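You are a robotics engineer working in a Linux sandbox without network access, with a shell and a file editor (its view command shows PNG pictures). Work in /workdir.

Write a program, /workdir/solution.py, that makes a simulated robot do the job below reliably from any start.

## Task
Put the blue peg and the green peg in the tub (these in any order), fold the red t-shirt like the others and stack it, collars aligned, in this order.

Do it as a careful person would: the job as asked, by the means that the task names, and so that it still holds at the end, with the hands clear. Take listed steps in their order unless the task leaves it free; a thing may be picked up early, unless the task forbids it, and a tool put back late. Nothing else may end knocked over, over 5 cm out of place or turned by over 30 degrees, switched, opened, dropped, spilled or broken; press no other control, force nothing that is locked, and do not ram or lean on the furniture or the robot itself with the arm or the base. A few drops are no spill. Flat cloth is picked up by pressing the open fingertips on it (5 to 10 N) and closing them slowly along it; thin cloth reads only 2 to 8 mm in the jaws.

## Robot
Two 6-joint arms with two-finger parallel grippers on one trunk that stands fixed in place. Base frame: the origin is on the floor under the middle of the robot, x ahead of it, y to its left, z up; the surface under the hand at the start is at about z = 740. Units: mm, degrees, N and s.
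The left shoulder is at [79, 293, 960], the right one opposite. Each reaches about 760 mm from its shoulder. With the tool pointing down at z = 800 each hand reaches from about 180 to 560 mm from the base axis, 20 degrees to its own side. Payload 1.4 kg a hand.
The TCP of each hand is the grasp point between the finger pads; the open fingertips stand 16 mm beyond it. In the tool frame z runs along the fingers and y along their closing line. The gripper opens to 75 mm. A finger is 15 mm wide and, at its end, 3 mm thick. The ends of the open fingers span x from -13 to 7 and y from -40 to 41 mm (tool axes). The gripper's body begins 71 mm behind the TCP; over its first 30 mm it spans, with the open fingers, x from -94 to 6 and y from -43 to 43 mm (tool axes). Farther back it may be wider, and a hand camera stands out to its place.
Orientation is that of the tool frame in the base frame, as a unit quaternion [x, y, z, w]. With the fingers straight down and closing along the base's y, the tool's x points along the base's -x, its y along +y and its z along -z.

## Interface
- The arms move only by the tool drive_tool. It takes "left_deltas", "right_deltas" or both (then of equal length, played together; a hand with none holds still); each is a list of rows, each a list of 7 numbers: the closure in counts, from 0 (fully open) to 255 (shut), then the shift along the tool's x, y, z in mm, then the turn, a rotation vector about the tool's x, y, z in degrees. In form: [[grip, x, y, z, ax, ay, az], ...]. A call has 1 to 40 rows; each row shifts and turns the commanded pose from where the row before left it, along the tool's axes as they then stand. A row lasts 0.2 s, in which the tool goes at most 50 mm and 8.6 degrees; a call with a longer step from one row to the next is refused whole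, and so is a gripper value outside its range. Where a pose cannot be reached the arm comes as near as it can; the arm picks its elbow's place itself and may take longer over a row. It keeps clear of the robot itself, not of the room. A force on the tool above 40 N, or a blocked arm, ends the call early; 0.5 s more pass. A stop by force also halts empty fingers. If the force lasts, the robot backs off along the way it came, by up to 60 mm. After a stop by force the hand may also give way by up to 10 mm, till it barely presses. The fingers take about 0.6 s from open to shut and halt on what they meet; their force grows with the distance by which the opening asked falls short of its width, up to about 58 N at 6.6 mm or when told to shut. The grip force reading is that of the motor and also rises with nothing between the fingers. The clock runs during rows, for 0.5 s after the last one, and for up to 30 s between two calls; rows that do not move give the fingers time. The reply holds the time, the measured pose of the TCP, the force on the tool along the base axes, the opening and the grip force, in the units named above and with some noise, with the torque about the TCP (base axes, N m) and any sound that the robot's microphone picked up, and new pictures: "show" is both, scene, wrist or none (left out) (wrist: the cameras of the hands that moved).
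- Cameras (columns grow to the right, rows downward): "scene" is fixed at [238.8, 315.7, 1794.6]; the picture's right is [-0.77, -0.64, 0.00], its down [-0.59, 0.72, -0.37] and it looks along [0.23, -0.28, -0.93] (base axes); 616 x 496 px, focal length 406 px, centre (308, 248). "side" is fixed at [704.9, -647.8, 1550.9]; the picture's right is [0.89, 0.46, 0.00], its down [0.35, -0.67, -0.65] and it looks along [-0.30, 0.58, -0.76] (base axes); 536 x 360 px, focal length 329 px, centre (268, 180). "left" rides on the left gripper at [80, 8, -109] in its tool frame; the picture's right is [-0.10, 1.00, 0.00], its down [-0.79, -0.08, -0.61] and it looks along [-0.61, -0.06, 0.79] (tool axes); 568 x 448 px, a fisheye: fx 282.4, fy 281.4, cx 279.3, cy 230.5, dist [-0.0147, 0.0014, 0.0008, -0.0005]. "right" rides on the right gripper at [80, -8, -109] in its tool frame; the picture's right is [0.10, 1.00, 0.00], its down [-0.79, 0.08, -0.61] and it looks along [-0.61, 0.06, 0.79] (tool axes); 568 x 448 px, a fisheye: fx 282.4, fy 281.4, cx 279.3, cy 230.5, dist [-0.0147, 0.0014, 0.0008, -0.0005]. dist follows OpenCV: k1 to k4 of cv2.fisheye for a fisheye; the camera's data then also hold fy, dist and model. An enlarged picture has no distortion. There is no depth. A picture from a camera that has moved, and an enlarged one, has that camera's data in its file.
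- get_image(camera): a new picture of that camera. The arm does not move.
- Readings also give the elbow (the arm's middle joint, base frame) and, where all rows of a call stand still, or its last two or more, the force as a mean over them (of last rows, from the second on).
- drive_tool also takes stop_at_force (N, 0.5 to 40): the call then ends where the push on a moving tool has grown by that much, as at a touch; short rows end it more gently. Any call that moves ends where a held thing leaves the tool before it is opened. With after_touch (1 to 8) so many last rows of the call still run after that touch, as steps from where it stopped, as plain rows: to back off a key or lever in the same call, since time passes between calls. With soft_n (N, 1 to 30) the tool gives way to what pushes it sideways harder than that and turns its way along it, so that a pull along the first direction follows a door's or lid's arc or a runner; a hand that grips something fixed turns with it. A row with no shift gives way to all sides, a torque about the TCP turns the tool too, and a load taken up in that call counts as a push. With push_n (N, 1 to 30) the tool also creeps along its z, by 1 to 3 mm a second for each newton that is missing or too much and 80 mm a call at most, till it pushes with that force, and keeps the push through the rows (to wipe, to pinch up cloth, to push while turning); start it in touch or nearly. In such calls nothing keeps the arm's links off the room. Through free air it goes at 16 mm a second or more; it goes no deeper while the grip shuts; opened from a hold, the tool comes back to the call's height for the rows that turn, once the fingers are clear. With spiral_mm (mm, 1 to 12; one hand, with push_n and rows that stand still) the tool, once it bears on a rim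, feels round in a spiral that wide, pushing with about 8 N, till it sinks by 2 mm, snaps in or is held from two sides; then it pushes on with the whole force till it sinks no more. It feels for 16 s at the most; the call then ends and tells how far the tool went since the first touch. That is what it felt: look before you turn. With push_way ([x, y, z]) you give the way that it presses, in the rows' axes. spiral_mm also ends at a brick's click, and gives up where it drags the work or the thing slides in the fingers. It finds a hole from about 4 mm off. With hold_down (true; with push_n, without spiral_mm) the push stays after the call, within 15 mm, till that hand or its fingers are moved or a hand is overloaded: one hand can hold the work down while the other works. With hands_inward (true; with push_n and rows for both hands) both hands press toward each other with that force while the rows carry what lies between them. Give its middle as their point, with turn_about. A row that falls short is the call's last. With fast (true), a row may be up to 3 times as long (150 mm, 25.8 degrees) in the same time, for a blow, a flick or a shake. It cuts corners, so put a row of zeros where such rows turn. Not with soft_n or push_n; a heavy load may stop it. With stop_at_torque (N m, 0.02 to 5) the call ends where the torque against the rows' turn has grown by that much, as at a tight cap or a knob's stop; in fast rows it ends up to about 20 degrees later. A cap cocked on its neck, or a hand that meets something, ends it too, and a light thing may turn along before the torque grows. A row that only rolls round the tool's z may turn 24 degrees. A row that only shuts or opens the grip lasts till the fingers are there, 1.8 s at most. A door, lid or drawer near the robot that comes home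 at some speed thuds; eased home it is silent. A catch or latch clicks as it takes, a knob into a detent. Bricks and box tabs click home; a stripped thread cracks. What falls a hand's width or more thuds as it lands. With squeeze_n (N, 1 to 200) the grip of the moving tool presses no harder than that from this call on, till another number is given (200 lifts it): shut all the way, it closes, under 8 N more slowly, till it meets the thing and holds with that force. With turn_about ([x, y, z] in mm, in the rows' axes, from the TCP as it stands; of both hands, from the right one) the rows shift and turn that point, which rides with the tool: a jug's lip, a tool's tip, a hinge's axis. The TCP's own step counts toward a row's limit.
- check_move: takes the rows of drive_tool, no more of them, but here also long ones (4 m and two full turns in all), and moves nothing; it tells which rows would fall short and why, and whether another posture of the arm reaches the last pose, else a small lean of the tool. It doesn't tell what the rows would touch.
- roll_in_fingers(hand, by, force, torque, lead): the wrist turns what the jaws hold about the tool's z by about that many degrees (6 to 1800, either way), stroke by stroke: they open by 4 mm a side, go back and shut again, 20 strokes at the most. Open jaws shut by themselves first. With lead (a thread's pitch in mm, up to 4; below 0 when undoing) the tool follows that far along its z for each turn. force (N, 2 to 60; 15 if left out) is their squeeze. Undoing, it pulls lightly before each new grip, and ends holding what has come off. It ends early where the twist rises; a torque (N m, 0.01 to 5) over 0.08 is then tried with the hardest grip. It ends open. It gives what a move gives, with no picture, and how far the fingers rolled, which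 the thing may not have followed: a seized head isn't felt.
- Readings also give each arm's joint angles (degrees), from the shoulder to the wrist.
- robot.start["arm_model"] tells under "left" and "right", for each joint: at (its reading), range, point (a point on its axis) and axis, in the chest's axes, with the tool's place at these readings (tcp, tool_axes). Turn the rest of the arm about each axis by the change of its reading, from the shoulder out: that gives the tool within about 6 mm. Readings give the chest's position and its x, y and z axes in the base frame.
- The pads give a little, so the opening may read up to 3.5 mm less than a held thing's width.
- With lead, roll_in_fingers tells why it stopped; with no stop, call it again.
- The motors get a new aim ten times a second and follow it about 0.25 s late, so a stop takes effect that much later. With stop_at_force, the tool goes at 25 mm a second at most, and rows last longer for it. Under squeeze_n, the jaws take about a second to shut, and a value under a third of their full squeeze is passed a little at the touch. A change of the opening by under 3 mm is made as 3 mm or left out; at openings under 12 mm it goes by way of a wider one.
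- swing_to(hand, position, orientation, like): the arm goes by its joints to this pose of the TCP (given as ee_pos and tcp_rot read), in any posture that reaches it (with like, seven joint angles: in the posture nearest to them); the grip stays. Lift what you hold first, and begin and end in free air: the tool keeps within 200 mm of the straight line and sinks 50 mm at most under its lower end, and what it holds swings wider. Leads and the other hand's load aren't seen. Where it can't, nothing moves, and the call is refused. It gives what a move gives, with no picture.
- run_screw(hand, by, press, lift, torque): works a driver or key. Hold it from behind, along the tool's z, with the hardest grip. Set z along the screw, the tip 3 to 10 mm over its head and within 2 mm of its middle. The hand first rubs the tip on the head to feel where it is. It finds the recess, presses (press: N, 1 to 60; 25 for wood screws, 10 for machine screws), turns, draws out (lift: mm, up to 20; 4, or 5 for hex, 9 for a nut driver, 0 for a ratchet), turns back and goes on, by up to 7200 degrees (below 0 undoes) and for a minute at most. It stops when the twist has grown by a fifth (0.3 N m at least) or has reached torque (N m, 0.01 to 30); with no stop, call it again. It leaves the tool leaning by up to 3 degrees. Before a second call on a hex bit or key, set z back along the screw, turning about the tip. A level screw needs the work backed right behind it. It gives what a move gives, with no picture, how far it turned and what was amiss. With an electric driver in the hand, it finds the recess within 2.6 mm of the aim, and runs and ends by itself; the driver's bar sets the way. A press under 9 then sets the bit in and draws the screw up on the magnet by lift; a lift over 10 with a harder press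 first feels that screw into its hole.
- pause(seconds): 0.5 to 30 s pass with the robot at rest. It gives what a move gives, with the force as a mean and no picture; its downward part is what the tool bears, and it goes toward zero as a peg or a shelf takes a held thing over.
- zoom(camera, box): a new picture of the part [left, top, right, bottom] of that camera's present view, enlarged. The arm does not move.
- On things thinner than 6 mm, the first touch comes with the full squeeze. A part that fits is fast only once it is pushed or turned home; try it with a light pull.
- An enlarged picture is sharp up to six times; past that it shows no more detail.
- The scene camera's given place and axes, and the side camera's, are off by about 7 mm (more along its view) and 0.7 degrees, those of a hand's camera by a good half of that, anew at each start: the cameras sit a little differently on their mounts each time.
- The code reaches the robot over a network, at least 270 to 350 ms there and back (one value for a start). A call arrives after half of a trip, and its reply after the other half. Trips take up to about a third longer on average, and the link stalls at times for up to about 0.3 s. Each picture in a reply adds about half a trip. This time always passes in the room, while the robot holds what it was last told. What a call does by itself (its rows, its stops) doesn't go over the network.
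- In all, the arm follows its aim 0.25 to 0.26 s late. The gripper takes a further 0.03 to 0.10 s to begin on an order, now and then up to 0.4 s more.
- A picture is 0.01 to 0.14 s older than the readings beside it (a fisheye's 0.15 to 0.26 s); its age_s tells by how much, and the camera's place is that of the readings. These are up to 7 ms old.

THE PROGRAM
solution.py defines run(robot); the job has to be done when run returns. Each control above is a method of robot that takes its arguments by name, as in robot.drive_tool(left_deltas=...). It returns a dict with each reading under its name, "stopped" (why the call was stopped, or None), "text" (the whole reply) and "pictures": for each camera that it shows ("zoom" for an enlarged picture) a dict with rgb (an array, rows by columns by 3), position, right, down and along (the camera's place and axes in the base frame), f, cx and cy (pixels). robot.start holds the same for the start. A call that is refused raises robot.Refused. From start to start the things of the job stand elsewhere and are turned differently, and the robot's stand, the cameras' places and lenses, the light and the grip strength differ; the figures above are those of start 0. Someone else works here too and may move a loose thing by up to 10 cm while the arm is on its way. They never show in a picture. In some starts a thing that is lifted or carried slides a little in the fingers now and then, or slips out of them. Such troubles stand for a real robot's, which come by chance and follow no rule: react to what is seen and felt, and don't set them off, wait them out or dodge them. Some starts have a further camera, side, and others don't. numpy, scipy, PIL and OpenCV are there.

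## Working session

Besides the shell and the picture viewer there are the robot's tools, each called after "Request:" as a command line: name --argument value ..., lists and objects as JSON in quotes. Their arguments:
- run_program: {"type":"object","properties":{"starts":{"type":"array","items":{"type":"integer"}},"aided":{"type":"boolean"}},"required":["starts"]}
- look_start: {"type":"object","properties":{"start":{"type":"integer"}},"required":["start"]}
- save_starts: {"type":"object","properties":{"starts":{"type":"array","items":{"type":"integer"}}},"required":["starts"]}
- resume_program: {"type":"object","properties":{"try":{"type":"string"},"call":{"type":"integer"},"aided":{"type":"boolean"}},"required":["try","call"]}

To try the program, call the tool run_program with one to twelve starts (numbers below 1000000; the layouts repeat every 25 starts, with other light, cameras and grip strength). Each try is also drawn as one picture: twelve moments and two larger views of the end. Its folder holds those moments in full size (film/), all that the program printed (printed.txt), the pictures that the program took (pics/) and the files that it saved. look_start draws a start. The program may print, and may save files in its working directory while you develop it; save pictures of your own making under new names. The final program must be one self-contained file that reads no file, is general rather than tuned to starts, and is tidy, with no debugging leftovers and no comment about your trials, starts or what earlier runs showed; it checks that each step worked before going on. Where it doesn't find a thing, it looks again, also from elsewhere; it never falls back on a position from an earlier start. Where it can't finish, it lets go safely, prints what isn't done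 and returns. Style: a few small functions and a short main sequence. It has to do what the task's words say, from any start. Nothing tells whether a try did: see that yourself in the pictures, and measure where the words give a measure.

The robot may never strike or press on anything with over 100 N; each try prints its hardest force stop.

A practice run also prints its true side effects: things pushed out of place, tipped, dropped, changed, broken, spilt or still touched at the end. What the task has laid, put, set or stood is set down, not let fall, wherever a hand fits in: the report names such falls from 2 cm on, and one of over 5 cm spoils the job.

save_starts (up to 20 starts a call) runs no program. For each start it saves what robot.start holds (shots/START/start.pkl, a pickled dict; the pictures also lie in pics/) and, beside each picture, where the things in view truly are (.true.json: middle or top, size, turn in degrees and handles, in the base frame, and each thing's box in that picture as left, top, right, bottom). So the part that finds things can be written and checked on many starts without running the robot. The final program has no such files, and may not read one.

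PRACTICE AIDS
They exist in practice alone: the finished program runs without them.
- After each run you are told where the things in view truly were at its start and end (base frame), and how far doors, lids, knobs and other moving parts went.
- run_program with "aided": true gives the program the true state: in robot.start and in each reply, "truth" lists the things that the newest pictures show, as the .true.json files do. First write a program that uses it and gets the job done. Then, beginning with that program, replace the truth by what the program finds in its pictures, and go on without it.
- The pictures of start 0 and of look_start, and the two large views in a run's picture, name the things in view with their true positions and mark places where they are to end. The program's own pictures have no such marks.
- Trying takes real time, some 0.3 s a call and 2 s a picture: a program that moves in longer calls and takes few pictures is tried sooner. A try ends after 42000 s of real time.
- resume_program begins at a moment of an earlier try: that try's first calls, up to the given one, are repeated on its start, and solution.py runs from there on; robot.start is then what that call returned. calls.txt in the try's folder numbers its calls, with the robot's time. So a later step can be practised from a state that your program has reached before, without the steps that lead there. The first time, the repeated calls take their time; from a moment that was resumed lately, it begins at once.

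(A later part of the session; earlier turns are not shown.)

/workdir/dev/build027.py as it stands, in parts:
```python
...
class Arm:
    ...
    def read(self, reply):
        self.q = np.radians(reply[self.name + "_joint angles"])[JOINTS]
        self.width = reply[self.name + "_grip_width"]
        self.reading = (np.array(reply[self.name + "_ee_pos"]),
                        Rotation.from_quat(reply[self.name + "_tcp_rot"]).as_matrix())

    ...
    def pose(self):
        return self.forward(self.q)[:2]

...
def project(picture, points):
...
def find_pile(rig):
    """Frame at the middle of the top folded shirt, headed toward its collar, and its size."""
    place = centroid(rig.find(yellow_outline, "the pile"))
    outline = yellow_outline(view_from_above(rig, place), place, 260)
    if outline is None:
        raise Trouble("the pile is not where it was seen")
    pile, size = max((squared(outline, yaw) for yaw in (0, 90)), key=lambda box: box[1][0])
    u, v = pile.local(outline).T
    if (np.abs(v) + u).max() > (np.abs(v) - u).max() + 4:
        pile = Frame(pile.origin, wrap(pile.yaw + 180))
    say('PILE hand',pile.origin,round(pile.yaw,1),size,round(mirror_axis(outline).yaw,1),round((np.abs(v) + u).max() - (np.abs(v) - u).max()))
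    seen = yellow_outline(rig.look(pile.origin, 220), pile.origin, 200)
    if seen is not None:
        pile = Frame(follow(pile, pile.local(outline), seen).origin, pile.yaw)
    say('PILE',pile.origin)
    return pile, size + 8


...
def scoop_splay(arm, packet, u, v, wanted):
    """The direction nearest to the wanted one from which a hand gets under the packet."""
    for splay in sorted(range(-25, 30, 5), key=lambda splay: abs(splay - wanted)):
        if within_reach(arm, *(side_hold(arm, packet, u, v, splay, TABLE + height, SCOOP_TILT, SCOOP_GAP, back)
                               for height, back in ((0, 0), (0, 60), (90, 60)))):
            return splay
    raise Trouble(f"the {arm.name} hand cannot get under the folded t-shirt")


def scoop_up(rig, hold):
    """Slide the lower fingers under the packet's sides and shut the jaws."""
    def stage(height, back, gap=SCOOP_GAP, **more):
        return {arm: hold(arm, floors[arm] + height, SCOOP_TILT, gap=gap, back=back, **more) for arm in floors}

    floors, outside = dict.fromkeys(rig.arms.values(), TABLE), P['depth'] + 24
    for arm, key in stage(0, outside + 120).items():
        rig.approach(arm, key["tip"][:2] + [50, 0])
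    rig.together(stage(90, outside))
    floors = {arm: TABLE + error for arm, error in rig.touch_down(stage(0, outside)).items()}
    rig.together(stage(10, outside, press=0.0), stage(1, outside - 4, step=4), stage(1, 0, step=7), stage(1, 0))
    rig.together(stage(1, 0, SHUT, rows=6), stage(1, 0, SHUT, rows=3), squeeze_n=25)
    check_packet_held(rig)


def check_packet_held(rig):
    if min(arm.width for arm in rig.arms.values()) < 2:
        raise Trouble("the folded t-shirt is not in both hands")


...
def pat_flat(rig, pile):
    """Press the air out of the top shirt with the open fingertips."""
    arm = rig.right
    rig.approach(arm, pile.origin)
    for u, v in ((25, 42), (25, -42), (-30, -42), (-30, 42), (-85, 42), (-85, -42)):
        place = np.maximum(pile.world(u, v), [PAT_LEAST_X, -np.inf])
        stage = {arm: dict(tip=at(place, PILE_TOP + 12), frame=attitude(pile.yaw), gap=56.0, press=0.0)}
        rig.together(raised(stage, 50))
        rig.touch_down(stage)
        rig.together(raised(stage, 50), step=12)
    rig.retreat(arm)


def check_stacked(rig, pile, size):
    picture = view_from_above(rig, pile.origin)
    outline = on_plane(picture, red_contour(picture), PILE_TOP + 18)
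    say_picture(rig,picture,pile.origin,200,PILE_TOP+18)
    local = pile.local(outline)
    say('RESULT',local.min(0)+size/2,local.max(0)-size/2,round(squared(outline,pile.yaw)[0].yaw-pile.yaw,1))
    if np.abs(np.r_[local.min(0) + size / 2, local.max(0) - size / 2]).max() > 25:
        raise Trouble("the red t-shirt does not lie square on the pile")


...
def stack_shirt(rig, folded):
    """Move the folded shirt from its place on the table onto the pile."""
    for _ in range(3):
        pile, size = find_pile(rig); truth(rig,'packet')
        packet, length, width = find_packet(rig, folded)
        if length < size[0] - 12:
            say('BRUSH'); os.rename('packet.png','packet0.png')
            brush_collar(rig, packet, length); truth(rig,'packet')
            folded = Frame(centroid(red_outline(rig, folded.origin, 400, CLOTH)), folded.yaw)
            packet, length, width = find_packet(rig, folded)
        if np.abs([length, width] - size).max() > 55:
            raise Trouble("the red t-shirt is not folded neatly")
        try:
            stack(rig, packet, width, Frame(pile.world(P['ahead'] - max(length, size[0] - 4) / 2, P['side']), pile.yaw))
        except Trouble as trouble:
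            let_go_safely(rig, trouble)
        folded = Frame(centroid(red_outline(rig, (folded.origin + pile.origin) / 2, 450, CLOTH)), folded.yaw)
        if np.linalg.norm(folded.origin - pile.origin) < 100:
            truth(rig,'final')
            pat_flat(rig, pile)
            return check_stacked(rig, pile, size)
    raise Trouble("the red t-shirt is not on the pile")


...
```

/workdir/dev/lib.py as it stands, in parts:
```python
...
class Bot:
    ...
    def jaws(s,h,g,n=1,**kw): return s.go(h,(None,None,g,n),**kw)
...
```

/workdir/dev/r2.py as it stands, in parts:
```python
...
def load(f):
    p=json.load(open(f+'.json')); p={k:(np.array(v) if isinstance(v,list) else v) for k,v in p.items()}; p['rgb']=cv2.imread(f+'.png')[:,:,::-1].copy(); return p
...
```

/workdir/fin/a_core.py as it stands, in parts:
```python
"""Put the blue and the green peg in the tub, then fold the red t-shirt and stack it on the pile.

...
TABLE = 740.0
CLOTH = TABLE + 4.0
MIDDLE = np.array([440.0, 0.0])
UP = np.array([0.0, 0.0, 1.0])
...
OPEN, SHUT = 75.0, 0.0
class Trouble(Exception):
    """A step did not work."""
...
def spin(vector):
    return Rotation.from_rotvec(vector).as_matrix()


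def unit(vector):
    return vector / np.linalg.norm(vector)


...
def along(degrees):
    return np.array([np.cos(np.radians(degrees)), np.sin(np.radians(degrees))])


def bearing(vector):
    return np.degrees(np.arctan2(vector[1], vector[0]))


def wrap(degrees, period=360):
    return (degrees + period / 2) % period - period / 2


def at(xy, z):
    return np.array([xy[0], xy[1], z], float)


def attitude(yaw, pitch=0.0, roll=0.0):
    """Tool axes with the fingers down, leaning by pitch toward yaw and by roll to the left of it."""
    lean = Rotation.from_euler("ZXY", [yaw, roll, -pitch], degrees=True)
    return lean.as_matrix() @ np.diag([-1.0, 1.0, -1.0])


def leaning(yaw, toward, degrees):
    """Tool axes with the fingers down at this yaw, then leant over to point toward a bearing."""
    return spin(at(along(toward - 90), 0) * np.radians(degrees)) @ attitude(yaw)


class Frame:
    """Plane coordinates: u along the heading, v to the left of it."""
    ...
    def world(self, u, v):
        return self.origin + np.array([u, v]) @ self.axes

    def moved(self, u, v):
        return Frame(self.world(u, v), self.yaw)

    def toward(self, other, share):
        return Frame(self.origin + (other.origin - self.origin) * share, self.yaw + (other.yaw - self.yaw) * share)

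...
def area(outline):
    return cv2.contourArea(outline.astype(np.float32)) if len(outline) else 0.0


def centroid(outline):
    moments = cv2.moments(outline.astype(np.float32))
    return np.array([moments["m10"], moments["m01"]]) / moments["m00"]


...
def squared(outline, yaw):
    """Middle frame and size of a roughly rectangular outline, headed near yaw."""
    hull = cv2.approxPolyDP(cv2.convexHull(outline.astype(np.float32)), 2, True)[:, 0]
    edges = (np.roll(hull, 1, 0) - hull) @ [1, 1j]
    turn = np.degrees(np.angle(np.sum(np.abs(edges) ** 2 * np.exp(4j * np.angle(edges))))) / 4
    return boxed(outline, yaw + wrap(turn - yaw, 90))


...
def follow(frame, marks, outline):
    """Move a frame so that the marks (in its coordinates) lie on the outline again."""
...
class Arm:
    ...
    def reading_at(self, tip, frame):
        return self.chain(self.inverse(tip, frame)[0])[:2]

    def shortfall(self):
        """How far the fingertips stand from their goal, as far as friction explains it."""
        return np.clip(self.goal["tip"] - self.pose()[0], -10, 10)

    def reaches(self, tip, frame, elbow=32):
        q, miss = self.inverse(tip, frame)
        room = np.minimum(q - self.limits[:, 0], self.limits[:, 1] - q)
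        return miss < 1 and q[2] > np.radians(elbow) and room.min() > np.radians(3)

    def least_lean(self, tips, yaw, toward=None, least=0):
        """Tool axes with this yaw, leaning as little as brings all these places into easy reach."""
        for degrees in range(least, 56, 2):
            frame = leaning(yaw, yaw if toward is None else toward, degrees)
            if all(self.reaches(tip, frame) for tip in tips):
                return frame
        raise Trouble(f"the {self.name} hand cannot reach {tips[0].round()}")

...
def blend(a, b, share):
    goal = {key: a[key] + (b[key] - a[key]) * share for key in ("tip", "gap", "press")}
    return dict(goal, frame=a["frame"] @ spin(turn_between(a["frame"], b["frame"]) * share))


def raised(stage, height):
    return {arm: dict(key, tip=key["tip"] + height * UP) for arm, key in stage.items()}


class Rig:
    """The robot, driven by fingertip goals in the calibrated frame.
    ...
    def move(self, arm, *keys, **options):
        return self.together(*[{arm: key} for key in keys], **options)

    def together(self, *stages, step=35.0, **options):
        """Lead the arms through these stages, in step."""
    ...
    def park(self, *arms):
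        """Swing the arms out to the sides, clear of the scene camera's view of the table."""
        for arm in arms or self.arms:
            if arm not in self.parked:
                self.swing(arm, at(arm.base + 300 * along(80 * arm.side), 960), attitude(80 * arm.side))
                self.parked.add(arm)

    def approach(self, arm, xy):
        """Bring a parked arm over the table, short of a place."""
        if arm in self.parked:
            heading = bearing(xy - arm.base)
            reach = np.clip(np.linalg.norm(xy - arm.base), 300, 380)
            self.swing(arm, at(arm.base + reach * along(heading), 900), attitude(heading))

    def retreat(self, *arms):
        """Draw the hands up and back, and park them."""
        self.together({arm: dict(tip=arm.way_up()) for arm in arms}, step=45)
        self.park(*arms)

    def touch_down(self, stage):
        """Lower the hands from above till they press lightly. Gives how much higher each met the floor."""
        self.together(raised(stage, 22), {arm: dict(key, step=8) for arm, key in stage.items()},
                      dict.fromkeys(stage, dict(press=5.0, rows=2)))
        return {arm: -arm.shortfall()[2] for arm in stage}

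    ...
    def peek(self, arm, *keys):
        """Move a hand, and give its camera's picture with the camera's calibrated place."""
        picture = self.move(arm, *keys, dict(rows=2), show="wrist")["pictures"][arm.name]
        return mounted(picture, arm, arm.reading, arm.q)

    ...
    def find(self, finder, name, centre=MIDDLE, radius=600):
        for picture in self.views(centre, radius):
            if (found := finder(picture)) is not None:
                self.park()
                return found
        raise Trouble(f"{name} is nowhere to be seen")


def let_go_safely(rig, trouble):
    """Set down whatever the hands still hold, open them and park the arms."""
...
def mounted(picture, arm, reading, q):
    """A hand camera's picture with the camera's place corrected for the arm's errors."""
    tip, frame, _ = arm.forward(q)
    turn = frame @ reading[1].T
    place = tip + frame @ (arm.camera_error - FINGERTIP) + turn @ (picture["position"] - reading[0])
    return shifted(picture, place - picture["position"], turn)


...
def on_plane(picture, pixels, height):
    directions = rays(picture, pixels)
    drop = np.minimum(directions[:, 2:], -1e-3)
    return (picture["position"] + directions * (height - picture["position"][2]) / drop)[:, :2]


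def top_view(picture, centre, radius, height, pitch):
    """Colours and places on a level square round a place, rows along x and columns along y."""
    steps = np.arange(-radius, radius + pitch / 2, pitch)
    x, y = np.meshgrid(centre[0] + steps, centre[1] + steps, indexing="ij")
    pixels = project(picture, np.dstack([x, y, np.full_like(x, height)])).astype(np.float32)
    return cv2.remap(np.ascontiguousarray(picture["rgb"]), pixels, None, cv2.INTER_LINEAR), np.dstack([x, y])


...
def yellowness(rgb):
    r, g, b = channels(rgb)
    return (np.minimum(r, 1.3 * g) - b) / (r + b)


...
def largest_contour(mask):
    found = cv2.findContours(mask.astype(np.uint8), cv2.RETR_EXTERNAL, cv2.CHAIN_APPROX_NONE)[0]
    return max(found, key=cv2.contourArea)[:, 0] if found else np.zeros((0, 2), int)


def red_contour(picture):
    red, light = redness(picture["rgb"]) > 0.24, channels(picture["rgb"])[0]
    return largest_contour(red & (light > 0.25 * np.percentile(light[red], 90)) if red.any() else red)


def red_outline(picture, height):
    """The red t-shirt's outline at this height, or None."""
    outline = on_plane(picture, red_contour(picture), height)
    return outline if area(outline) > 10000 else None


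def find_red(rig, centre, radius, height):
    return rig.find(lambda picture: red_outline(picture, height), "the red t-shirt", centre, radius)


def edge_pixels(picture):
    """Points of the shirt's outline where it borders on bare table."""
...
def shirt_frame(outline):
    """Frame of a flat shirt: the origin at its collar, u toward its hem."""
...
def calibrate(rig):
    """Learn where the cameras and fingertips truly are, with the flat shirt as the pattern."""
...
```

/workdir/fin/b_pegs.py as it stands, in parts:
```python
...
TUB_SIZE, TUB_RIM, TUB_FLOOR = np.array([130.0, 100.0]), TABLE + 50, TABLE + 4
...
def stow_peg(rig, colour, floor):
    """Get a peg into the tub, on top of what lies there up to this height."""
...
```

```bash
cd /workdir/fin && cat > c_fold.py <<'EOF'


# ---------------------------------------------------------------- folding

COLLAR_X, SHOULDER_GRIP_LEAST_X = 207.0, 237.0  # in reach, and clear of the robot's own base
BITE, SHOULDER_BITE = 42.0, 38.0  # how much cloth a pinch gathers
HEM_GRIP = 54.0  # from the hem
SHOULDER_GRIP_MOST_V, SHOULDER_PITCH, SHOULDER_TOE = 85.0, 24, 10
HOIST, COLLAR_OVERSHOOT = 275.0, 37.0


class Shirt:
    """The red t-shirt: its measures when flat, and its frame and outline as last seen."""

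    def __init__(self, rig):
        self.outline = find_red(rig, MIDDLE, 400, CLOTH)
        self.frame = shirt_frame(self.outline)
        u, v = self.half_outline(1).T
        v = np.abs(v)
        self.length = np.median(u[(u > 0.9 * u.max()) & (v < 120)])
        self.half = np.median(v[(u > 0.6 * self.length) & (u < 0.9 * self.length)])
        sleeve = np.c_[u, v][v > self.half + 15]
        self.cuff = sleeve[sleeve[:, 1].argmax()], sleeve[(sleeve @ [1, 0.3]).argmax()]

    def half_outline(self, side):
        """The outline in the shirt's frame, with v counted toward this side."""
        return self.frame.local(self.outline) * [1, side]

    def look(self, rig, marks):
        """See the shirt anew, knowing it by those parts of its outline that have kept their shape."""
        self.outline = find_red(rig, self.frame.world(self.length / 2, 0), 340, CLOTH + 2)
        self.frame = follow(self.frame, marks, self.outline)

    def check_unmoved(self, picture):
        seen = on_plane(picture, edge_pixels(picture), CLOTH + 2)
        seen = seen[np.linalg.norm(seen - picture["position"][:2], axis=1) < 280]
        if len(seen) > 100 and np.median(cKDTree(self.outline).query(seen)[0]) > 25:
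            raise Trouble("the red t-shirt is not where it was seen")


def nearer_arm(rig, *places):
    return min(rig.arms, key=lambda arm: max(np.linalg.norm(place - arm.base) for place in places))


def jaws_at(inner, outward, frame, gap, floor, **more):
    """A key with one fingertip on the floor at inner, and the other one outward of it."""
    return dict(tip=at(inner + outward * gap / 2, floor + 7 * abs(frame[2, 0])), frame=frame, gap=gap, **more)


def slide_into_reach(rig):
    """Draw the flat shirt along under the fingertips till both its ends can be worked on."""
    for _ in range(2):
        shirt = Shirt(rig)
        off_centre = np.clip(abs(shirt.frame.world(shirt.length, 0)[1]) - 55, 0, 45)
        pull = COLLAR_X + abs(shirt.frame.yaw) - off_centre / 3 - shirt.frame.origin[0]
        if off_centre / 6 - 12 < pull < 4:
            return shirt
        pull += 6 if pull > 0 else -12
        stage = {}
        for arm in rig.arms:
            place = shirt.frame.world(80 if pull < 0 else shirt.length - 50, 115 * arm.side)
            frame = arm.least_lean([at(place, TABLE + 60), at(place + [pull, 0], TABLE + 30)], 0)
            stage[arm] = jaws_at(place, np.zeros(2), frame, 50.0, CLOTH)
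            rig.approach(arm, place)
        rig.together(raised(stage, 55))
        errors = rig.touch_down(stage)
        rig.together({arm: dict(tip=stage[arm]["tip"] + [pull, 0, errors[arm]], press=3.0, step=7) for arm in stage},
                     dict.fromkeys(stage, {}),
                     {arm: dict(tip=stage[arm]["tip"] + [pull, 0, 30], press=0.0, step=15) for arm in stage})
        rig.retreat(*stage)
    return Shirt(rig)


def pinch_edges(rig, shirt, edges, depth=BITE, spare=20):
    """Gather edges (arm: place, outward direction, tool axes) against the inner fingers. Gives the depth."""
    def stage(gap, **more):
        return {arm: jaws_at(edge - bite * outward, outward, frame, gap, floors[arm], **more)
                for arm, (edge, outward, frame) in edges.items()}

    for arm, (edge, _, _) in edges.items():
        rig.approach(arm, edge)
    for deeper, thickness in ((0, 1.75), (6, 1.4), (12, 1.0)):
        bite, gap, floors = depth + deeper, depth + deeper + spare, dict.fromkeys(edges, TABLE + 2)
        pictures = rig.together(raised(stage(gap), 55), dict.fromkeys(edges, {}), show="wrist")["pictures"]
        for arm in edges:
            shirt.check_unmoved(mounted(pictures[arm.name], arm, arm.reading, arm.q))
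        floors = {arm: TABLE + 2 + error for arm, error in rig.touch_down(stage(gap)).items()}
        rig.together(*[stage(gap * share, press=2.0) for share in np.linspace(7 / 8, 0, 8)],
                     stage(SHUT, rows=2), stage(SHUT, press=0.0))
        if all(arm.width > thickness for arm in edges):
            return bite
        rig.together(dict.fromkeys(edges, dict(gap=30.0, rows=2)),
                     {arm: dict(tip=arm.goal["tip"] + 30 * UP) for arm in edges})
    raise Trouble("the cloth would not be pinched")


def release_cloth(rig, strokes):
    """Open the jaws, stroke along the cloth by so much, and withdraw."""
    def beyond(back, up, **more):
        ends = {arm: arm.goal["tip"] + stroke for arm, stroke in strokes.items()}
        return {arm: dict(tip=end + at(back * unit(arm.base - end[:2]), up), **more) for arm, end in ends.items()}

    rig.together(dict.fromkeys(strokes, dict(gap=26.0, rows=2)), dict.fromkeys(strokes, dict(rows=2)),
                 beyond(0, 0, step=12), beyond(10, 25, step=15), beyond(30, 55))
    rig.retreat(*strokes)


def turn_over(rig, arm, end, frame, rise, stroke):
    """Carry a pinched edge along an arc, let it go and stroke it flat."""
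    keys = []
    for angle in np.pi * np.linspace(0.1, 1, 10):
        key = blend(arm.goal, dict(arm.goal, tip=end, frame=frame), (1 - np.cos(angle)) / 2)
        keys.append(dict(key, tip=key["tip"] + UP * rise * np.sin(angle)))
    rig.move(arm, *keys, step=25)
    release_cloth(rig, {arm: stroke})


def fold_hem(rig, shirt, side, crease):
    """Turn the lower part of one side in."""
    outline = shirt.half_outline(side)
    outline = outline[outline[:, 0] > 0.55 * shirt.length]
    corner = outline[(outline @ [0.6, 1.0]).argmax()]

    def edge_point(distance):
        ring = outline[np.abs(np.linalg.norm(outline - corner, axis=1) - distance) < 4]
        return ring[(ring @ [-1, 0.3]).argmax()]

    yaw = shirt.frame.yaw + side * np.clip(0.6 * bearing(edge_point(15) - edge_point(65)), -5, 20)
    edge, outward = shirt.frame.world(*edge_point(HEM_GRIP) * [1, side]), along(yaw + 90 * side)
    end = at(shirt.frame.world(shirt.length - HEM_GRIP, (2 * crease - shirt.half + BITE) * side), CLOTH + 12)
    stroke = at(45 * along(shirt.frame.yaw - 90 * side), 8)
    arm = nearer_arm(rig, edge, (end + stroke)[:2])
    first = arm.least_lean([at(edge - BITE * outward, CLOTH), at(edge, CLOTH + 50)], yaw)
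    last = arm.least_lean([end + stroke, end + 40 * UP], shirt.frame.yaw - 10 * side,
                          least=int(np.degrees(np.arccos(-first[2, 2]))))
    pinch_edges(rig, shirt, {arm: (edge, outward, first)})
    turn_over(rig, arm, end, last, 55, stroke)


def fold_sleeve(rig, shirt, side, crease):
    """Lay a sleeve over onto the back, which turns the upper part of that side in."""
    arm, outline = rig.left if side > 0 else rig.right, shirt.half_outline(side)
    upper, lower = shirt.cuff
    grip, turn = upper + 0.3 * (lower - upper), bearing(lower - upper)
    edge = shirt.frame.world(*(grip + outline[outline[:, 1].argmax()] - upper) * [1, side])
    before, after = shirt.frame.yaw + side * turn, shirt.frame.yaw - side * turn
    bite = pinch_edges(rig, shirt, {arm: (edge, along(before + 90 * side), attitude(before))})
    u, v = grip - bite * along(turn + 90)
    onto_other_sleeve = shirt.half_outline(-side)[:, 1].max() < shirt.half
    higher, short = (12, 3) if onto_other_sleeve else (0, 13)
    end = at(shirt.frame.world(u - higher, (2 * crease - v + short) * side), CLOTH + 14)
    stroke = at(55 * along(after - 90 * side), 4)
    last = arm.least_lean([end + 70 * UP, end + stroke], after, bearing(end[:2] - arm.base))
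    turn_over(rig, arm, end, last, 0.85 * (v - crease), stroke)


def fold_side(rig, shirt, side, crease):
    """Fold one side in along the line v = crease, till nothing is seen to stand out."""
    marks = shirt.frame.local(shirt.outline)[shirt.half_outline(side)[:, 1] < 55][::2]
    for _ in range(6):
        u, v = shirt.half_outline(side).T
        try:
            if v[u > 0.8 * shirt.length].max() > crease + 30:
                fold_hem(rig, shirt, side, crease)
            elif v.max() > crease + 70:
                fold_sleeve(rig, shirt, side, crease)
            else:
                return
        except Trouble as trouble:
            let_go_safely(rig, trouble)
        shirt.look(rig, marks)
    raise Trouble("a side of the red t-shirt is not folded in")


def shoulder_axes(arm, frame, pitch, roll=0.0, toe=0.0):
    return attitude(frame.yaw - (90 + toe) * arm.side, pitch, roll * arm.side)


def shoulder_hold(frame, grips, u, height, pitch=SHOULDER_PITCH, roll=0.0):
    """A stage that holds the shoulders taut, so far along the frame and so high over the table."""
    stage = {}
    for arm, grip in grips.items():
        tip = at(frame.world(*(grip + [u, 8 * arm.side])), TABLE + height)
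        choices = [shoulder_axes(arm, frame, pitch + more, roll) for more in range(0, 22, 3)]
        axes = next((axes for axes in choices if arm.reaches(tip, axes, elbow=24)), choices[-1])
        stage[arm] = dict(tip=tip, frame=axes, step=25)
    return stage


def shoulder_point(shirt, side, margin):
    """Where to pinch a shoulder seam, so far inside the strip's edge, in the shirt's frame."""
    u, v = shirt.half_outline(side).T
    widest = v[(u > 35) & (u < 60)].max()
    across = np.clip(widest - margin, min(70, widest - 9), SHOULDER_GRIP_MOST_V)
    return np.array([u[np.abs(v - across) < 4].min(), across * side])


def grip_shoulders(rig, shirt):
    """Pinch both shoulders. Gives a frame between the grips, their places in it, and the length beyond them."""
    for margin in (14, 12, 9):
        points = {arm: shoulder_point(shirt, arm.side, margin) for arm in rig.arms}
        middle = np.mean(list(points.values()), axis=0)
        frame, grips = shirt.frame.moved(*middle), {arm: point - middle for arm, point in points.items()}
        room = min(frame.world(*grip)[0] for grip in grips.values()) - SHOULDER_GRIP_LEAST_X
        edges = {arm: (frame.world(*grip), -along(frame.yaw - SHOULDER_TOE * arm.side),
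                       shoulder_axes(arm, frame, SHOULDER_PITCH, toe=SHOULDER_TOE)) for arm, grip in grips.items()}
        try:
            for arm in grips:
                rig.approach(arm, shirt.frame.world(100, 230 * arm.side))
            rig.together(shoulder_hold(frame, grips, 45, 100))
            bite = pinch_edges(rig, shirt, edges, SHOULDER_BITE, np.clip(2 * room + SHOULDER_BITE, -6, 14))
            rig.together(shoulder_hold(frame, grips, bite, 60))
            if all(arm.width > 0.8 for arm in grips):
                return frame.moved(bite, 0), grips, shirt.length - middle[0] - bite
            rig.together(shoulder_hold(frame, grips, bite / 2, 20))
            raise Trouble("a shoulder slipped out of the jaws")
        except Trouble as trouble:
            let_go_safely(rig, trouble)
            shirt.look(rig, shirt.frame.local(shirt.outline)[::2])
    raise Trouble("the shoulders of the red t-shirt would not be pinched")


def find_hem(rig, frame, expected):
    """The middle of the strip's hem in this frame, as far as the hands leave it in view."""
    picture = rig.look(frame.world(*expected), 200)
    u, v = (frame.local(on_plane(picture, red_contour(picture), CLOTH)) - expected).T
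    end = np.max(u[np.abs(v) < 50], initial=-99)
    if abs(end) > 30:
        return expected
    v = v[np.abs(u - end) < 25]
    return expected + [end, (v.min() + v.max()) / 2 if np.ptp(v) > 145 else 0.0]


def fold_collar(rig, shirt):
    """Hoist the strip by its shoulders and lay its upper half over the lower one. Gives the packet's frame."""
    frame, grips, hanging = grip_shoulders(rig, shirt)
    rig.together(shoulder_hold(frame, grips, -10, HOIST, 30))
    u, v = frame.local(shirt.outline).T
    v, half = v[u > u.max() - 40], shirt.length / 2
    hem = find_hem(rig, frame, np.array([hanging - 0.66 * HOIST, (v.min() + v.max()) / 2]))
    crease = Frame(frame.world(hem[0] - half, 0), frame.yaw + bearing([half, hem[1]]))
    radius = hanging - half + COLLAR_OVERSHOOT
    rig.together(*[shoulder_hold(crease, grips, radius * np.sin(angle), 30 + (radius - 22) * np.cos(angle),
                                 30 - 4 * angle, -6.37 * angle) for angle in np.linspace(0.2, np.pi / 2, 7)])
    release_cloth(rig, dict.fromkeys(grips, np.zeros(3)))
    return crease.moved(half / 2, 0)


def find_packet(rig, expected):
    """Frame at the middle of the folded shirt's crease, its length, and its width where it is to be held."""
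    place = centroid(find_red(rig, expected.origin, 400, CLOTH))
    outline = find_red(rig, place, 240, TABLE + 14)
    box, _ = squared(outline, expected.yaw)
    u, v = box.local(outline).T
    crease = np.percentile(u[(u < 0) & (np.abs(v) < 60)], 30)
    beside = np.abs(u - crease - 80) < 45
    left, right = np.median(v[beside & (v > 0)]), np.median(v[beside & (v < 0)])
    return box.moved(crease, (left + right) / 2), u.max() - crease, left - right


def brush_collar(rig, packet, length, height):
    """Stroke a collar end that has flopped back forward again."""
    start, end = (at(packet.world(u, 0), TABLE + height) for u in (length - 105, length + 45))
    arm = nearer_arm(rig, start[:2], end[:2])
    frame = arm.least_lean([start, end, end + 50 * UP], packet.yaw)
    rig.approach(arm, start[:2])
    rig.move(arm, dict(tip=start + 60 * UP, frame=frame, gap=OPEN), dict(tip=start, step=12),
             dict(tip=end, step=10), dict(tip=end + 50 * UP, step=15))
    rig.retreat(arm)


def fold_shirt(rig):
    """Fold the shirt to the size of those on the pile. Gives the packet's frame."""
    _, size = find_pile(rig)
    shirt = slide_into_reach(rig)
    first = -1 if shirt.frame.world(shirt.length, 0)[1] > 0 else 1
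    for side in (first, -first):
        fold_side(rig, shirt, side, size[1] / 2)
    packet, length, width = find_packet(rig, fold_collar(rig, shirt))
    for height, too_short in ((30, 12), (26, 20)):
        if length < size[0] - too_short:
            brush_collar(rig, packet, length, height)
            packet, length, width = find_packet(rig, packet.moved(length / 2, 0))
    if np.abs([length, width] - size).max() > 55:
        raise Trouble(f"the folded t-shirt measures {length:.0f} by {width:.0f} mm")
    return packet.moved(length / 2, 0)
EOF
cat > d_stack.py <<'EOF'


# ---------------------------------------------------------------- stacking

PILE_TOP = TABLE + 42
HAND_CAMERA = np.array([80.0, 0.0, -109.0])
CAMERA_LEAST_X, CAMERA_LEAST_Z, PAT_LEAST_X, CREASE_LEAST_X = 190.0, 895.0, 240.0, 166.0  # clear of the robot's base
HOLD_U, HOLD_DEPTH = 75, 37.0  # from the packet's crease, and from its sides
SCOOP_TILT, SCOOP_GAP, LANDING_TILT, LANDING_REAR, NEAR_SPLAY = 66, 50.0, 74, 25, -25
HANG, SWEEP, SKIM = 230.0, 180.0, 35.0


def yellow_outline(picture, centre=np.array([330.0, 0.0]), radius=650):
    """The outline of the shirt on top of the pile, or None."""
    rgb, places = top_view(picture, centre, radius, PILE_TOP - 8, 2.0)
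    glare = np.maximum(0, rgb[..., 0] / 500 - 0.4)
    strength = (yellowness(rgb) + glare) * (rgb.max(2) > 45) * (np.abs(places[..., 0] - 350) < 230)
    level = (cv2.blur(strength, (45, 45)).max() + np.median(strength[strength > 0])) / 2
    pixels = largest_contour(cv2.morphologyEx((strength > level).astype(np.uint8), cv2.MORPH_OPEN, np.ones((3, 3))))
    outline = places[pixels[:, 1], pixels[:, 0]]
    return outline if area(outline) > 10000 else None


def view_from_above(rig, place):
    arm, tip = nearer_arm(rig, place), at(place, 990)
    rig.approach(arm, place)
    frame = arm.least_lean([tip], 90 * arm.side, bearing(place - arm.base))
    picture = rig.peek(arm, dict(tip=tip, frame=frame, gap=OPEN))
    rig.park(arm)
    return picture


def find_pile(rig):
    """Frame at the middle of the top folded shirt, headed toward its collar, and its size."""
    for _ in range(3):
        place = centroid(rig.find(yellow_outline, "the pile"))
        outline = yellow_outline(view_from_above(rig, place), place, 260)
        if outline is not None:
            break
    else:
        raise Trouble("the pile is not where it was seen")
    pile, size = max((squared(outline, yaw) for yaw in (0, 90)), key=lambda box: box[1][0])
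    u, v = pile.local(outline).T
    if (np.abs(v) + u).max() > (np.abs(v) - u).max() + 4:  # the corners at the collar end are the blunter ones
        pile = Frame(pile.origin, wrap(pile.yaw + 180))
    seen = yellow_outline(rig.look(pile.origin, 220), pile.origin, 200)
    if seen is not None:
        pile = Frame(follow(pile, pile.local(outline), seen).origin, pile.yaw)
    return pile, size + 8


def within_reach(arm, *keys):
    """Whether the arm reaches these keys with its camera clear of the robot's base."""
    def clear(key):
        tcp, axes = arm.reading_at(key["tip"], key["frame"])
        x, _, z = tcp + axes @ HAND_CAMERA
        return x > CAMERA_LEAST_X or z > CAMERA_LEAST_Z

    return all(arm.reaches(key["tip"], key["frame"], elbow=24) and clear(key) for key in keys)


class Carry:
    """How both hands take the packet by its sides, from its crease frame on the table to the one on the pile.

    The hand far from the pile lets go at the frame release, and the near hand draws the packet on to goal.
    A hand's splay is its turn from square to the packet's side; rear lifts the hand's front edge.
    """

    def __init__(self, rig, packet, width, crease):
        self.near, self.far = rig.arms if crease.origin[1] > 0 else rig.arms[::-1]
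        self.packet, self.v = packet, width / 2 - HOLD_DEPTH
        self.last_splay = {self.far: self.plan_landing(crease), self.near: NEAR_SPLAY}
        self.first_splay = {arm: self.plan_scoop(arm) for arm in rig.arms}
        self.high = PILE_TOP + HANG - self.u

    def hold(self, arm, frame, splay, floor, tilt, gap=SHUT, back=0.0, out=0.0, rear=0.0, **more):
        """A key with the fingers pointing in from the side, the lower one on the floor at the grip or back from it."""
        outward = frame.yaw + 90 * arm.side + splay * self.far.side
        angle, spread = np.radians(tilt), max(gap, 10) / 2
        place = frame.world(self.u, (self.v + out) * arm.side)
        place += along(outward) * (back / np.cos(np.radians(splay)) - spread * np.cos(angle))
        axes = spin(at(along(outward), 0) * np.radians(rear * arm.side))
        axes = axes @ leaning(wrap(outward + 90, 180), outward + 180, tilt)
        return dict(tip=at(place, floor + (3 + spread) * np.sin(angle)), gap=gap, frame=axes, **more)

    def far_hold(self, frame, floor, share=1.0, stretch=0.0, **more):
        """The far hand's key, a share of the way from scooping to landing; stretched, it reaches farther."""
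        splay = self.first_splay[self.far] * (1 - share) + self.last_splay[self.far] * share
        tilt = SCOOP_TILT * (1 - share) + LANDING_TILT * share
        return self.hold(self.far, frame, splay + 15 * stretch, floor, tilt + 10 * stretch, **more)

    def near_hold(self, frame, floor, share=1.0, rear=0.0, landed=False, **more):
        """The near hand's key, as flat as its reach allows; once landed, with room to draw out."""
        def key(tilt, out):
            return self.hold(self.near, frame, splay, floor, tilt, out=out, rear=0.6 * rear * tilt / 50, **more)

        splay = self.first_splay[self.near] * (1 - share) + self.last_splay[self.near] * share
        outs = (-2, 53) if landed else (-4,)
        tilts = range(int(58 - 8 * share), 0, -3)
        return key(next((t for t in tilts if within_reach(self.near, *(key(t, out) for out in outs))), 0), outs[0])

    def stage(self, frame, floor, stretch=0.0, landed=False, **more):
        return {self.near: self.near_hold(frame, floor, landed=landed, **more),
                self.far: self.far_hold(frame, floor, stretch=stretch, **more)}

    def plan_landing(self, crease):
        """Choose the grip's place and the frames release and goal, as the far hand's reach allows. Gives its splay."""
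        choices = product(range(HOLD_U, 110, 5), range(0, 30, 5), range(0, 110, 8), range(-40, 50, 5))
        for self.u, ahead, aside, splay in sorted(choices, key=lambda choice: np.sum(
                ((np.array(choice) - [HOLD_U, 0, 0, 0]) / [8, 6, 22, 30]) ** 2)):
            self.goal = crease.moved(ahead, 0)
            self.release = self.goal.moved(aside * (115 - self.u) / 70, aside * self.far.side)
            self.sweep = int(SWEEP - self.u - crease.local(self.release.origin)[0])
            if within_reach(self.far, *(self.hold(self.far, self.release, splay, PILE_TOP + height, LANDING_TILT, rear=rear)
                                        for height, rear in ((8, 0), (SKIM, LANDING_REAR)))):
                return splay
        raise Trouble(f"the {self.far.name} hand cannot reach the pile")

    def plan_scoop(self, arm):
        """The splay nearest to its last one at which a hand gets under the packet."""
        for splay in sorted(range(-25, 30, 5), key=lambda splay: abs(splay - self.last_splay[arm])):
            if within_reach(arm, *(self.hold(arm, self.packet, splay, TABLE + height, SCOOP_TILT, SCOOP_GAP, back)
                                   for height, back in ((0, 0), (0, 60), (90, 60)))):
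                return splay
        raise Trouble(f"the {arm.name} hand cannot get under the folded t-shirt")

    def plan_sweep(self):
        """The frame high over the pile's front from which the packet is laid down backward, and the stretch there."""
        for ahead in range(self.sweep, 0, -10):
            for aside, stretch in product(range(0, ahead + 30, 10), (0, 0.5, 1)):
                frame = self.release.moved(ahead, aside * self.far.side)
                if within_reach(self.far, self.far_hold(frame, self.high, stretch=stretch, rear=LANDING_REAR)):
                    return frame, stretch
        return self.release, 0


def check_packet_held(rig):
    if min(arm.width for arm in rig.arms) < 2:
        raise Trouble("the folded t-shirt is not in both hands")


def scoop_up(rig, carry):
    """Slide the lower fingers under the packet's sides and shut the jaws."""
    def stage(height, back, gap=SCOOP_GAP, **more):
        return {arm: carry.hold(arm, carry.packet, carry.first_splay[arm], floor + height, SCOOP_TILT, gap, back, **more)
                for arm, floor in floors.items()}

    floors, outside = dict.fromkeys(rig.arms, TABLE), HOLD_DEPTH + 24
    for arm, key in stage(0, outside + 120).items():
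        rig.approach(arm, key["tip"][:2] + [50, 0])
    rig.together(stage(90, outside))
    floors = {arm: TABLE + error for arm, error in rig.touch_down(stage(0, outside)).items()}
    rig.together(stage(10, outside, press=0.0), stage(1, outside - 4, step=4), stage(1, 0, step=7), stage(1, 0))
    rig.together(stage(1, 0, SHUT, rows=6), stage(1, 0, SHUT, rows=3), squeeze_n=25)
    check_packet_held(rig)


def carry_over(rig, carry):
    """Bring the packet over the pile and lay it down backward, which draws its hanging collar end out."""
    (over, stretch), release, rear = carry.plan_sweep(), carry.release, LANDING_REAR
    rig.together(carry.stage(carry.packet.moved(0, -2 * carry.far.side), carry.high - 45, share=0, step=12),
                 *[carry.stage(carry.packet.toward(over, share), carry.high, stretch * share ** 3,
                               share=share, rear=rear * share, step=25) for share in (0.25, 0.5, 0.75, 1)])
    check_packet_held(rig)
    rig.together(carry.stage(over.toward(release, 0.1), carry.high - 25, stretch, rear=rear, step=12),
                 carry.stage(over.toward(release, 0.75), PILE_TOP + SKIM + 5, stretch / 2, rear=rear, step=10),
                 carry.stage(release, PILE_TOP + SKIM, rear=rear, step=10),
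                 carry.stage(release, PILE_TOP + 22, landed=True, rear=rear / 3, step=6))


def lay_off(rig, carry, arm, frame):
    """Draw one side of the landed packet on to this frame, set it down, and slide the fingers out sideways."""
    def key(share, floor, **more):
        return carry.stage(carry.release.toward(frame, share), floor, landed=True, **more)[arm]

    lift = np.linalg.norm(frame.origin - carry.release.origin) / 2
    rig.move(arm, key(0.2, PILE_TOP + 20 + lift), key(0.85, PILE_TOP + 20 + lift), key(1, PILE_TOP + 20), step=6)
    floor = PILE_TOP + 8 + arm.shortfall()[2]
    opened = key(1, floor, gap=26.0, rows=3)
    rig.move(arm, key(1, floor, step=6), opened, dict(rows=2),
             dict(tip=opened["tip"] + [0, 52 * arm.side, 10], step=10), squeeze_n=200)


def place_on_pile(rig, packet, length, width, pile):
    """Take the packet in both hands, and lay it with its middle on that of the pile."""
    crease = pile.moved(6 - length / 2, 4 * np.sign(pile.origin[1]))
    carry = Carry(rig, packet, width, crease.moved(np.clip(CREASE_LEAST_X - crease.origin[0], 0, 7), 0))
    scoop_up(rig, carry)
    carry_over(rig, carry)
    lay_off(rig, carry, carry.far, carry.release)
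    lay_off(rig, carry, carry.near, carry.goal)
    rig.retreat(*rig.arms)


def pat_flat(rig, pile):
    """Press the air out of the top shirt with the open fingertips."""
    arm = nearer_arm(rig, pile.origin)
    rig.approach(arm, pile.origin)
    for u, v in ((25, 42), (25, -42), (-30, -42), (-30, 42), (-85, 42), (-85, -42)):
        place = np.maximum(pile.world(u, v), [PAT_LEAST_X, -np.inf])
        stage = {arm: dict(tip=at(place, PILE_TOP + 12), frame=attitude(pile.yaw), gap=56.0, press=0.0)}
        rig.together(raised(stage, 50))
        rig.touch_down(stage)
        rig.together(raised(stage, 50), step=12)
    rig.retreat(arm)


def check_stacked(rig, pile, size):
    outline = red_outline(view_from_above(rig, pile.origin), PILE_TOP + 18)
    if outline is None:
        raise Trouble("the red t-shirt is not seen on the pile")
    local = pile.local(outline)
    overhang = np.r_[-local.min(0), local.max(0)] - np.tile(size / 2, 2)
    print("overhang at the crease, right, collar and left edges (mm):", overhang.round())
    if np.abs(overhang).max() > 25:
        raise Trouble("the red t-shirt does not lie square on the pile")


def stack_shirt(rig, folded):
    """Move the folded shirt from its place on the table onto the pile."""
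    for _ in range(3):
        pile, size = find_pile(rig)
        packet, length, width = find_packet(rig, folded)
        if np.abs([length, width] - size).max() > 55:
            raise Trouble("the red t-shirt has come unfolded")
        try:
            place_on_pile(rig, packet, max(length, size[0] - 4), width, pile)
        except Trouble as trouble:
            let_go_safely(rig, trouble)
        folded = Frame(centroid(find_red(rig, (folded.origin + pile.origin) / 2, 450, CLOTH)), packet.yaw)
        if np.linalg.norm(folded.origin - pile.origin) < 100:
            pat_flat(rig, pile)
            return check_stacked(rig, pile, size)
    raise Trouble("the red t-shirt is not on the pile")


# ---------------------------------------------------------------- the job

def run(robot):
    rig = Rig(robot)
    to_do = ["blue peg into the tub", "green peg into the tub", "fold the red t-shirt", "stack it neatly"]
    try:
        calibrate(rig)
        stow_peg(rig, "blue", TUB_FLOOR)
        print("done:", to_do.pop(0))
        stow_peg(rig, "green", TUB_FLOOR + 12)
        print("done:", to_do.pop(0))
        folded = fold_shirt(rig)
        print("done:", to_do.pop(0))
        stack_shirt(rig, folded)
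        print("done:", to_do.pop(0))
    except Exception as trouble:
        let_go_safely(rig, trouble)
        print("not done:", "; ".join(to_do))
EOF
cat > mk.sh <<'EOF'
#!/bin/bash
cd /workdir/fin; cat a_core.py b_pegs.py c_fold.py d_stack.py > final.py; python3 -m py_compile final.py; wc -l final.py; awk 'length>120{print FILENAME": "FNR": "length}' final.py; python3 -m pyflakes final.py 2>&1 | head
EOF
chmod +x mk.sh; ./mk.sh
```

```text
1328 final.py
final.py: 1188: 124
final.py: 1219: 121
python3.13: No module named pyflakes
```

```bash
cd /workdir/fin; (timeout 500 python3 cmp.py 1 12 5 > /tmp/cmpa.txt 2>&1 &) ; MIRROR=1 timeout 400 python3 cmp.py 0 6 12 2>&1 | cut -c1-300; sleep 30; cut -c1-200 /tmp/cmpa.txt | head -60
```

```text
overhang at the crease, right, collar and left edges (mm): [-3. -1. -2. -5.]
0 70 set()
overhang at the crease, right, collar and left edges (mm): [-2. -1. -4. -3.]
6 70 set()
overhang at the crease, right, collar and left edges (mm): [-4. -2. -3. -3.]
12 70 set()
overhang at the crease, right, collar and left edges (mm): [-3. -5. -3. -1.]
== 1 70 70 set()
overhang at the crease, right, collar and left edges (mm): [-3. -4. -2. -1.]
== 12 70 70 set()
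overhang at the crease, right, collar and left edges (mm): [-2. -4. -2. -0.]
== 5 70 70 set()
```

```bash
cd /workdir/fin; cat > undefined.py <<'EOF'
import ast,builtins,symtable,sys
src=open('/workdir/fin/final.py').read(); top=symtable.symtable(src,'f','exec')
defined={s.get_name() for s in top.get_symbols() if s.is_assigned() or s.is_imported() or s.is_namespace()}
used=set()
def walk(t):
    for s in t.get_symbols():
        if s.is_global() and s.is_referenced():
            used.add(s.get_name())
            if s.get_name() not in defined and not hasattr(builtins,s.get_name()): print('undefined',s.get_name(),'in',t.get_name())
    for c in t.get_children(): walk(c)
walk(top); print('unused',defined-used)
tree=ast.parse(src); attrs={n.attr for n in ast.walk(tree) if isinstance(n,ast.Attribute)}
print('unused methods',[f.name for c in tree.body if isinstance(c,ast.ClassDef) for f in c.body if isinstance(f,ast.FunctionDef) and f.name not in attrs and f.name!='__init__'])
EOF
python3 undefined.py; head -30 /workdir/runs/027_start230/calls.txt | cut -c1-150; ls /workdir/runs/027_start230/pics | head -40 | tr '\n' ' '; cat /workdir/runs/027_start230/pics/$(ls /workdir/runs/027_start230/pics | grep json | sed -n 8p)
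```

```text
unused {'run'}
unused methods []
1 1.2 s swing_to
2 3.7 s swing_to
3 4.0 s zoom
4 6.2 s swing_to
5 8.0 s drive_tool
6 10.7 s drive_tool
7 13.1 s drive_tool
8 15.8 s drive_tool
9 18.6 s drive_tool
10 21.5 s drive_tool
11 23.7 s swing_to
12 25.7 s swing_to
13 28.1 s drive_tool
14 30.8 s drive_tool
15 33.2 s drive_tool
16 36.3 s drive_tool
17 39.1 s drive_tool
18 41.9 s drive_tool
19 44.5 s swing_to
20 46.2 s get_image
21 46.7 s zoom
22 47.3 s zoom
23 50.5 s swing_to
24 53.5 s drive_tool
25 56.1 s drive_tool
26 60.5 s drive_tool
27 62.3 s drive_tool
28 67.8 s drive_tool
29 70.4 s drive_tool
30 72.3 s drive_tool
000_left.json 000_left.png 000_right.json 000_right.png 000_scene.json 000_scene.png 000_side.json 000_side.png 003_zoom.json 003_zoom.png 006_left.json 006_left.png 007_left.json 007_left.png 008_left.json 008_left.png 010_left.json 010_left.png 011_left.json 011_left.png 013_left.json 013_left.png 017_right.json 017_right.png 018_right.json 018_right.png 020_right.json 020_right.png 021_right.json 021_right.png 023_right.json 023_right.png 024_right.json 024_right.png 027_scene.json 027_scene.png 028_zoom.json 028_zoom.png 029_zoom.json 029_zoom.png {"position": [308.9, 166.0, 929.0], "right": [0.4348, 0.9005, 0.0083], "down": [0.6435, -0.3171, 0.6967], "along": [0.63, -0.2976, -0.7173], "f": 282.4, "cx": 279.3, "cy": 230.5, "fy": 281.4, "dist": [-0.0147, 0.0014, 0.0008, -0.0005], "model": "fisheye", "age_s": 0.239}
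```

```bash
cd /workdir/fin; cat > full.py <<'EOF'
import sys,os,json,traceback,time
import numpy as np,cv2
from cmp import load,Mock,YEL,PILES
class M(Mock):
    def render(s,p):
        p=super().render(p); S=s.S; im=p['rgb']
        def poly(f,a,b,z,c,r=0):
            q=np.array([f.world(x*(a-r)+r*np.cos(t),y*(b-r)+r*np.sin(t)) for k,(x,y) in enumerate(((1,1),(-1,1),(-1,-1),(1,-1))) for t in np.linspace(k*np.pi/2,(k+1)*np.pi/2,6)])
            d=np.concatenate([np.linspace(a,b,6) for a,b in zip(q,np.roll(q,-1,0))]); cv2.fillPoly(im,[np.clip(S.project(p,np.c_[d,np.full(len(d),z)]),-5000,5000).round().astype(np.int32)],c)
        poly(s.tub,65,50,790,(240,240,235),20); poly(s.tub,61,46,790,(200,200,195),17)
        for k,f in s.pegs.items():
            if s.held.get(k) is None: poly(f,41,11,748,dict(blue=(50,90,200),green=(50,160,80))[k])
        return p
    def drive_tool(s,**k):
        r=super().drive_tool(**k); S=s.S; s.n+=1
        for h,a in s.arms.items():
            tip,R=a.pose()
            for c,f in s.pegs.items():
                if s.w[h]<8 and s.held.get(c) is None and np.linalg.norm(tip[:2]-f.origin)<15 and tip[2]<770: s.held[c]=h
                if s.held.get(c)==h and s.w[h]>30: s.held[c]=None; s.pegs[c]=S.Frame(tip[:2]+(15*s.tub.axes[1]*(1 if c=='blue' else -1) if tip[1]<-100 else 0),S.bearing(np.cross(R[:,1],S.UP)))
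        if s.n in s.stops: r['stopped']='force'
        return r
n=int(sys.argv[1]); os.chdir('/tmp'); S=load('/workdir/fin/final.py'); S.FRICTION_LAG*=0; S.LAG_PER_REACH*=0; S.STEADY_SAG*=0; S.STIFFNESS*=1e6
TT={t['name']:t for t in json.load(open(f'/workdir/shots/{n}/pics/000_scene.true.json'))['things']}; T=TT['red t-shirt']
nk=np.array(T['neck'][:2]); h=np.array(T['own_corners'])[:2,:2].mean(0); yaw=np.degrees(np.arctan2(*(h-nk)[::-1]))
m=M(S,n,S.Frame((nk[0]-12,nk[1]),yaw),S.Frame(PILES[n][:2],PILES[n][2])); m.tub=S.Frame((580,-380),70); m.pegs=dict(blue=S.Frame((560,330),30),green=S.Frame((400,400),100)); m.held={}; m.n=0; m.stops=eval(os.environ.get('STOPS','()'))
def after(name,fn):
    f=getattr(S,name)
    def g(*a,**k): r=f(*a,**k); fn(r,*a); return r
    setattr(S,name,g)
def hem(r,rig,sh,side,*a): m.stage[side]=1
def slv(r,rig,sh,side,*a): m.stage[side]=2
def col(*a): m.poly=m.shirt.world(170,0)+YEL*[.85,1]@m.shirt.axes*1.03; m.z=754
def br(*a): m.poly=m.shirt.world(170,0)+YEL@m.shirt.axes*1.03; print('brushed')
def stk(*a): m.poly=m.pile.origin+YEL@m.pile.axes*1.03; m.z=794
after('fold_hem',hem); after('fold_sleeve',slv); after('fold_collar',col); after('brush_collar',br); after('place_on_pile',stk); after('fit_errors',lambda r,*a:print('fit',r))
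lg=S.let_go_safely
def let(rig,t):
    if not isinstance(t,S.Trouble): traceback.print_exc()
    lg(rig,t)
S.let_go_safely=let
t=time.process_time(); S.run(m); print(m.n,m.warn,{k:m.tub.local(f.origin).round() for k,f in m.pegs.items()},round(time.process_time()-t))
EOF
(STOPS='(5,16,30,75,120)' timeout 500 python3 full.py 7 > /tmp/f2.txt 2>&1 &); timeout 500 python3 full.py 0; sleep 25; cat /tmp/f2.txt
```

```text
fit 0.12718179821399664
done: blue peg into the tub
done: green peg into the tub
brushed
done: fold the red t-shirt
overhang at the crease, right, collar and left edges (mm): [-2. -4. -2. -2.]
done: stack it neatly
122 set() {'blue': array([-4.,  4.]), 'green': array([ -3., -23.])} 21
fit 0.1348353782936272
trouble: force
trouble: force
done: blue peg into the tub
done: green peg into the tub
trouble: force
brushed
done: fold the red t-shirt
trouble: force
overhang at the crease, right, collar and left edges (mm): [-2. -4. -3.  1.]
done: stack it neatly
156 {'left tip []', 'right tip []'} {'blue': array([-4.,  4.]), 'green': array([ -3., -23.])} 22
```

```bash
cd /workdir/fin && ./mk.sh 2>/dev/null | head -3; python3 undefined.py; cp final.py /workdir/solution.py; grep -nE "say\(|truth|open\(|os\.|P\[" /workdir/solution.py; ls /workdir/runs | tail -2; md5sum final.py /workdir/solution.py
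```

```text
1329 final.py
python3.13: No module named pyflakes
unused {'run'}
unused methods []
027_start235
027_start236
f291f8c912d5c2d4d4126f46db60fe5a  final.py
f291f8c912d5c2d4d4126f46db60fe5a  /workdir/solution.py
```

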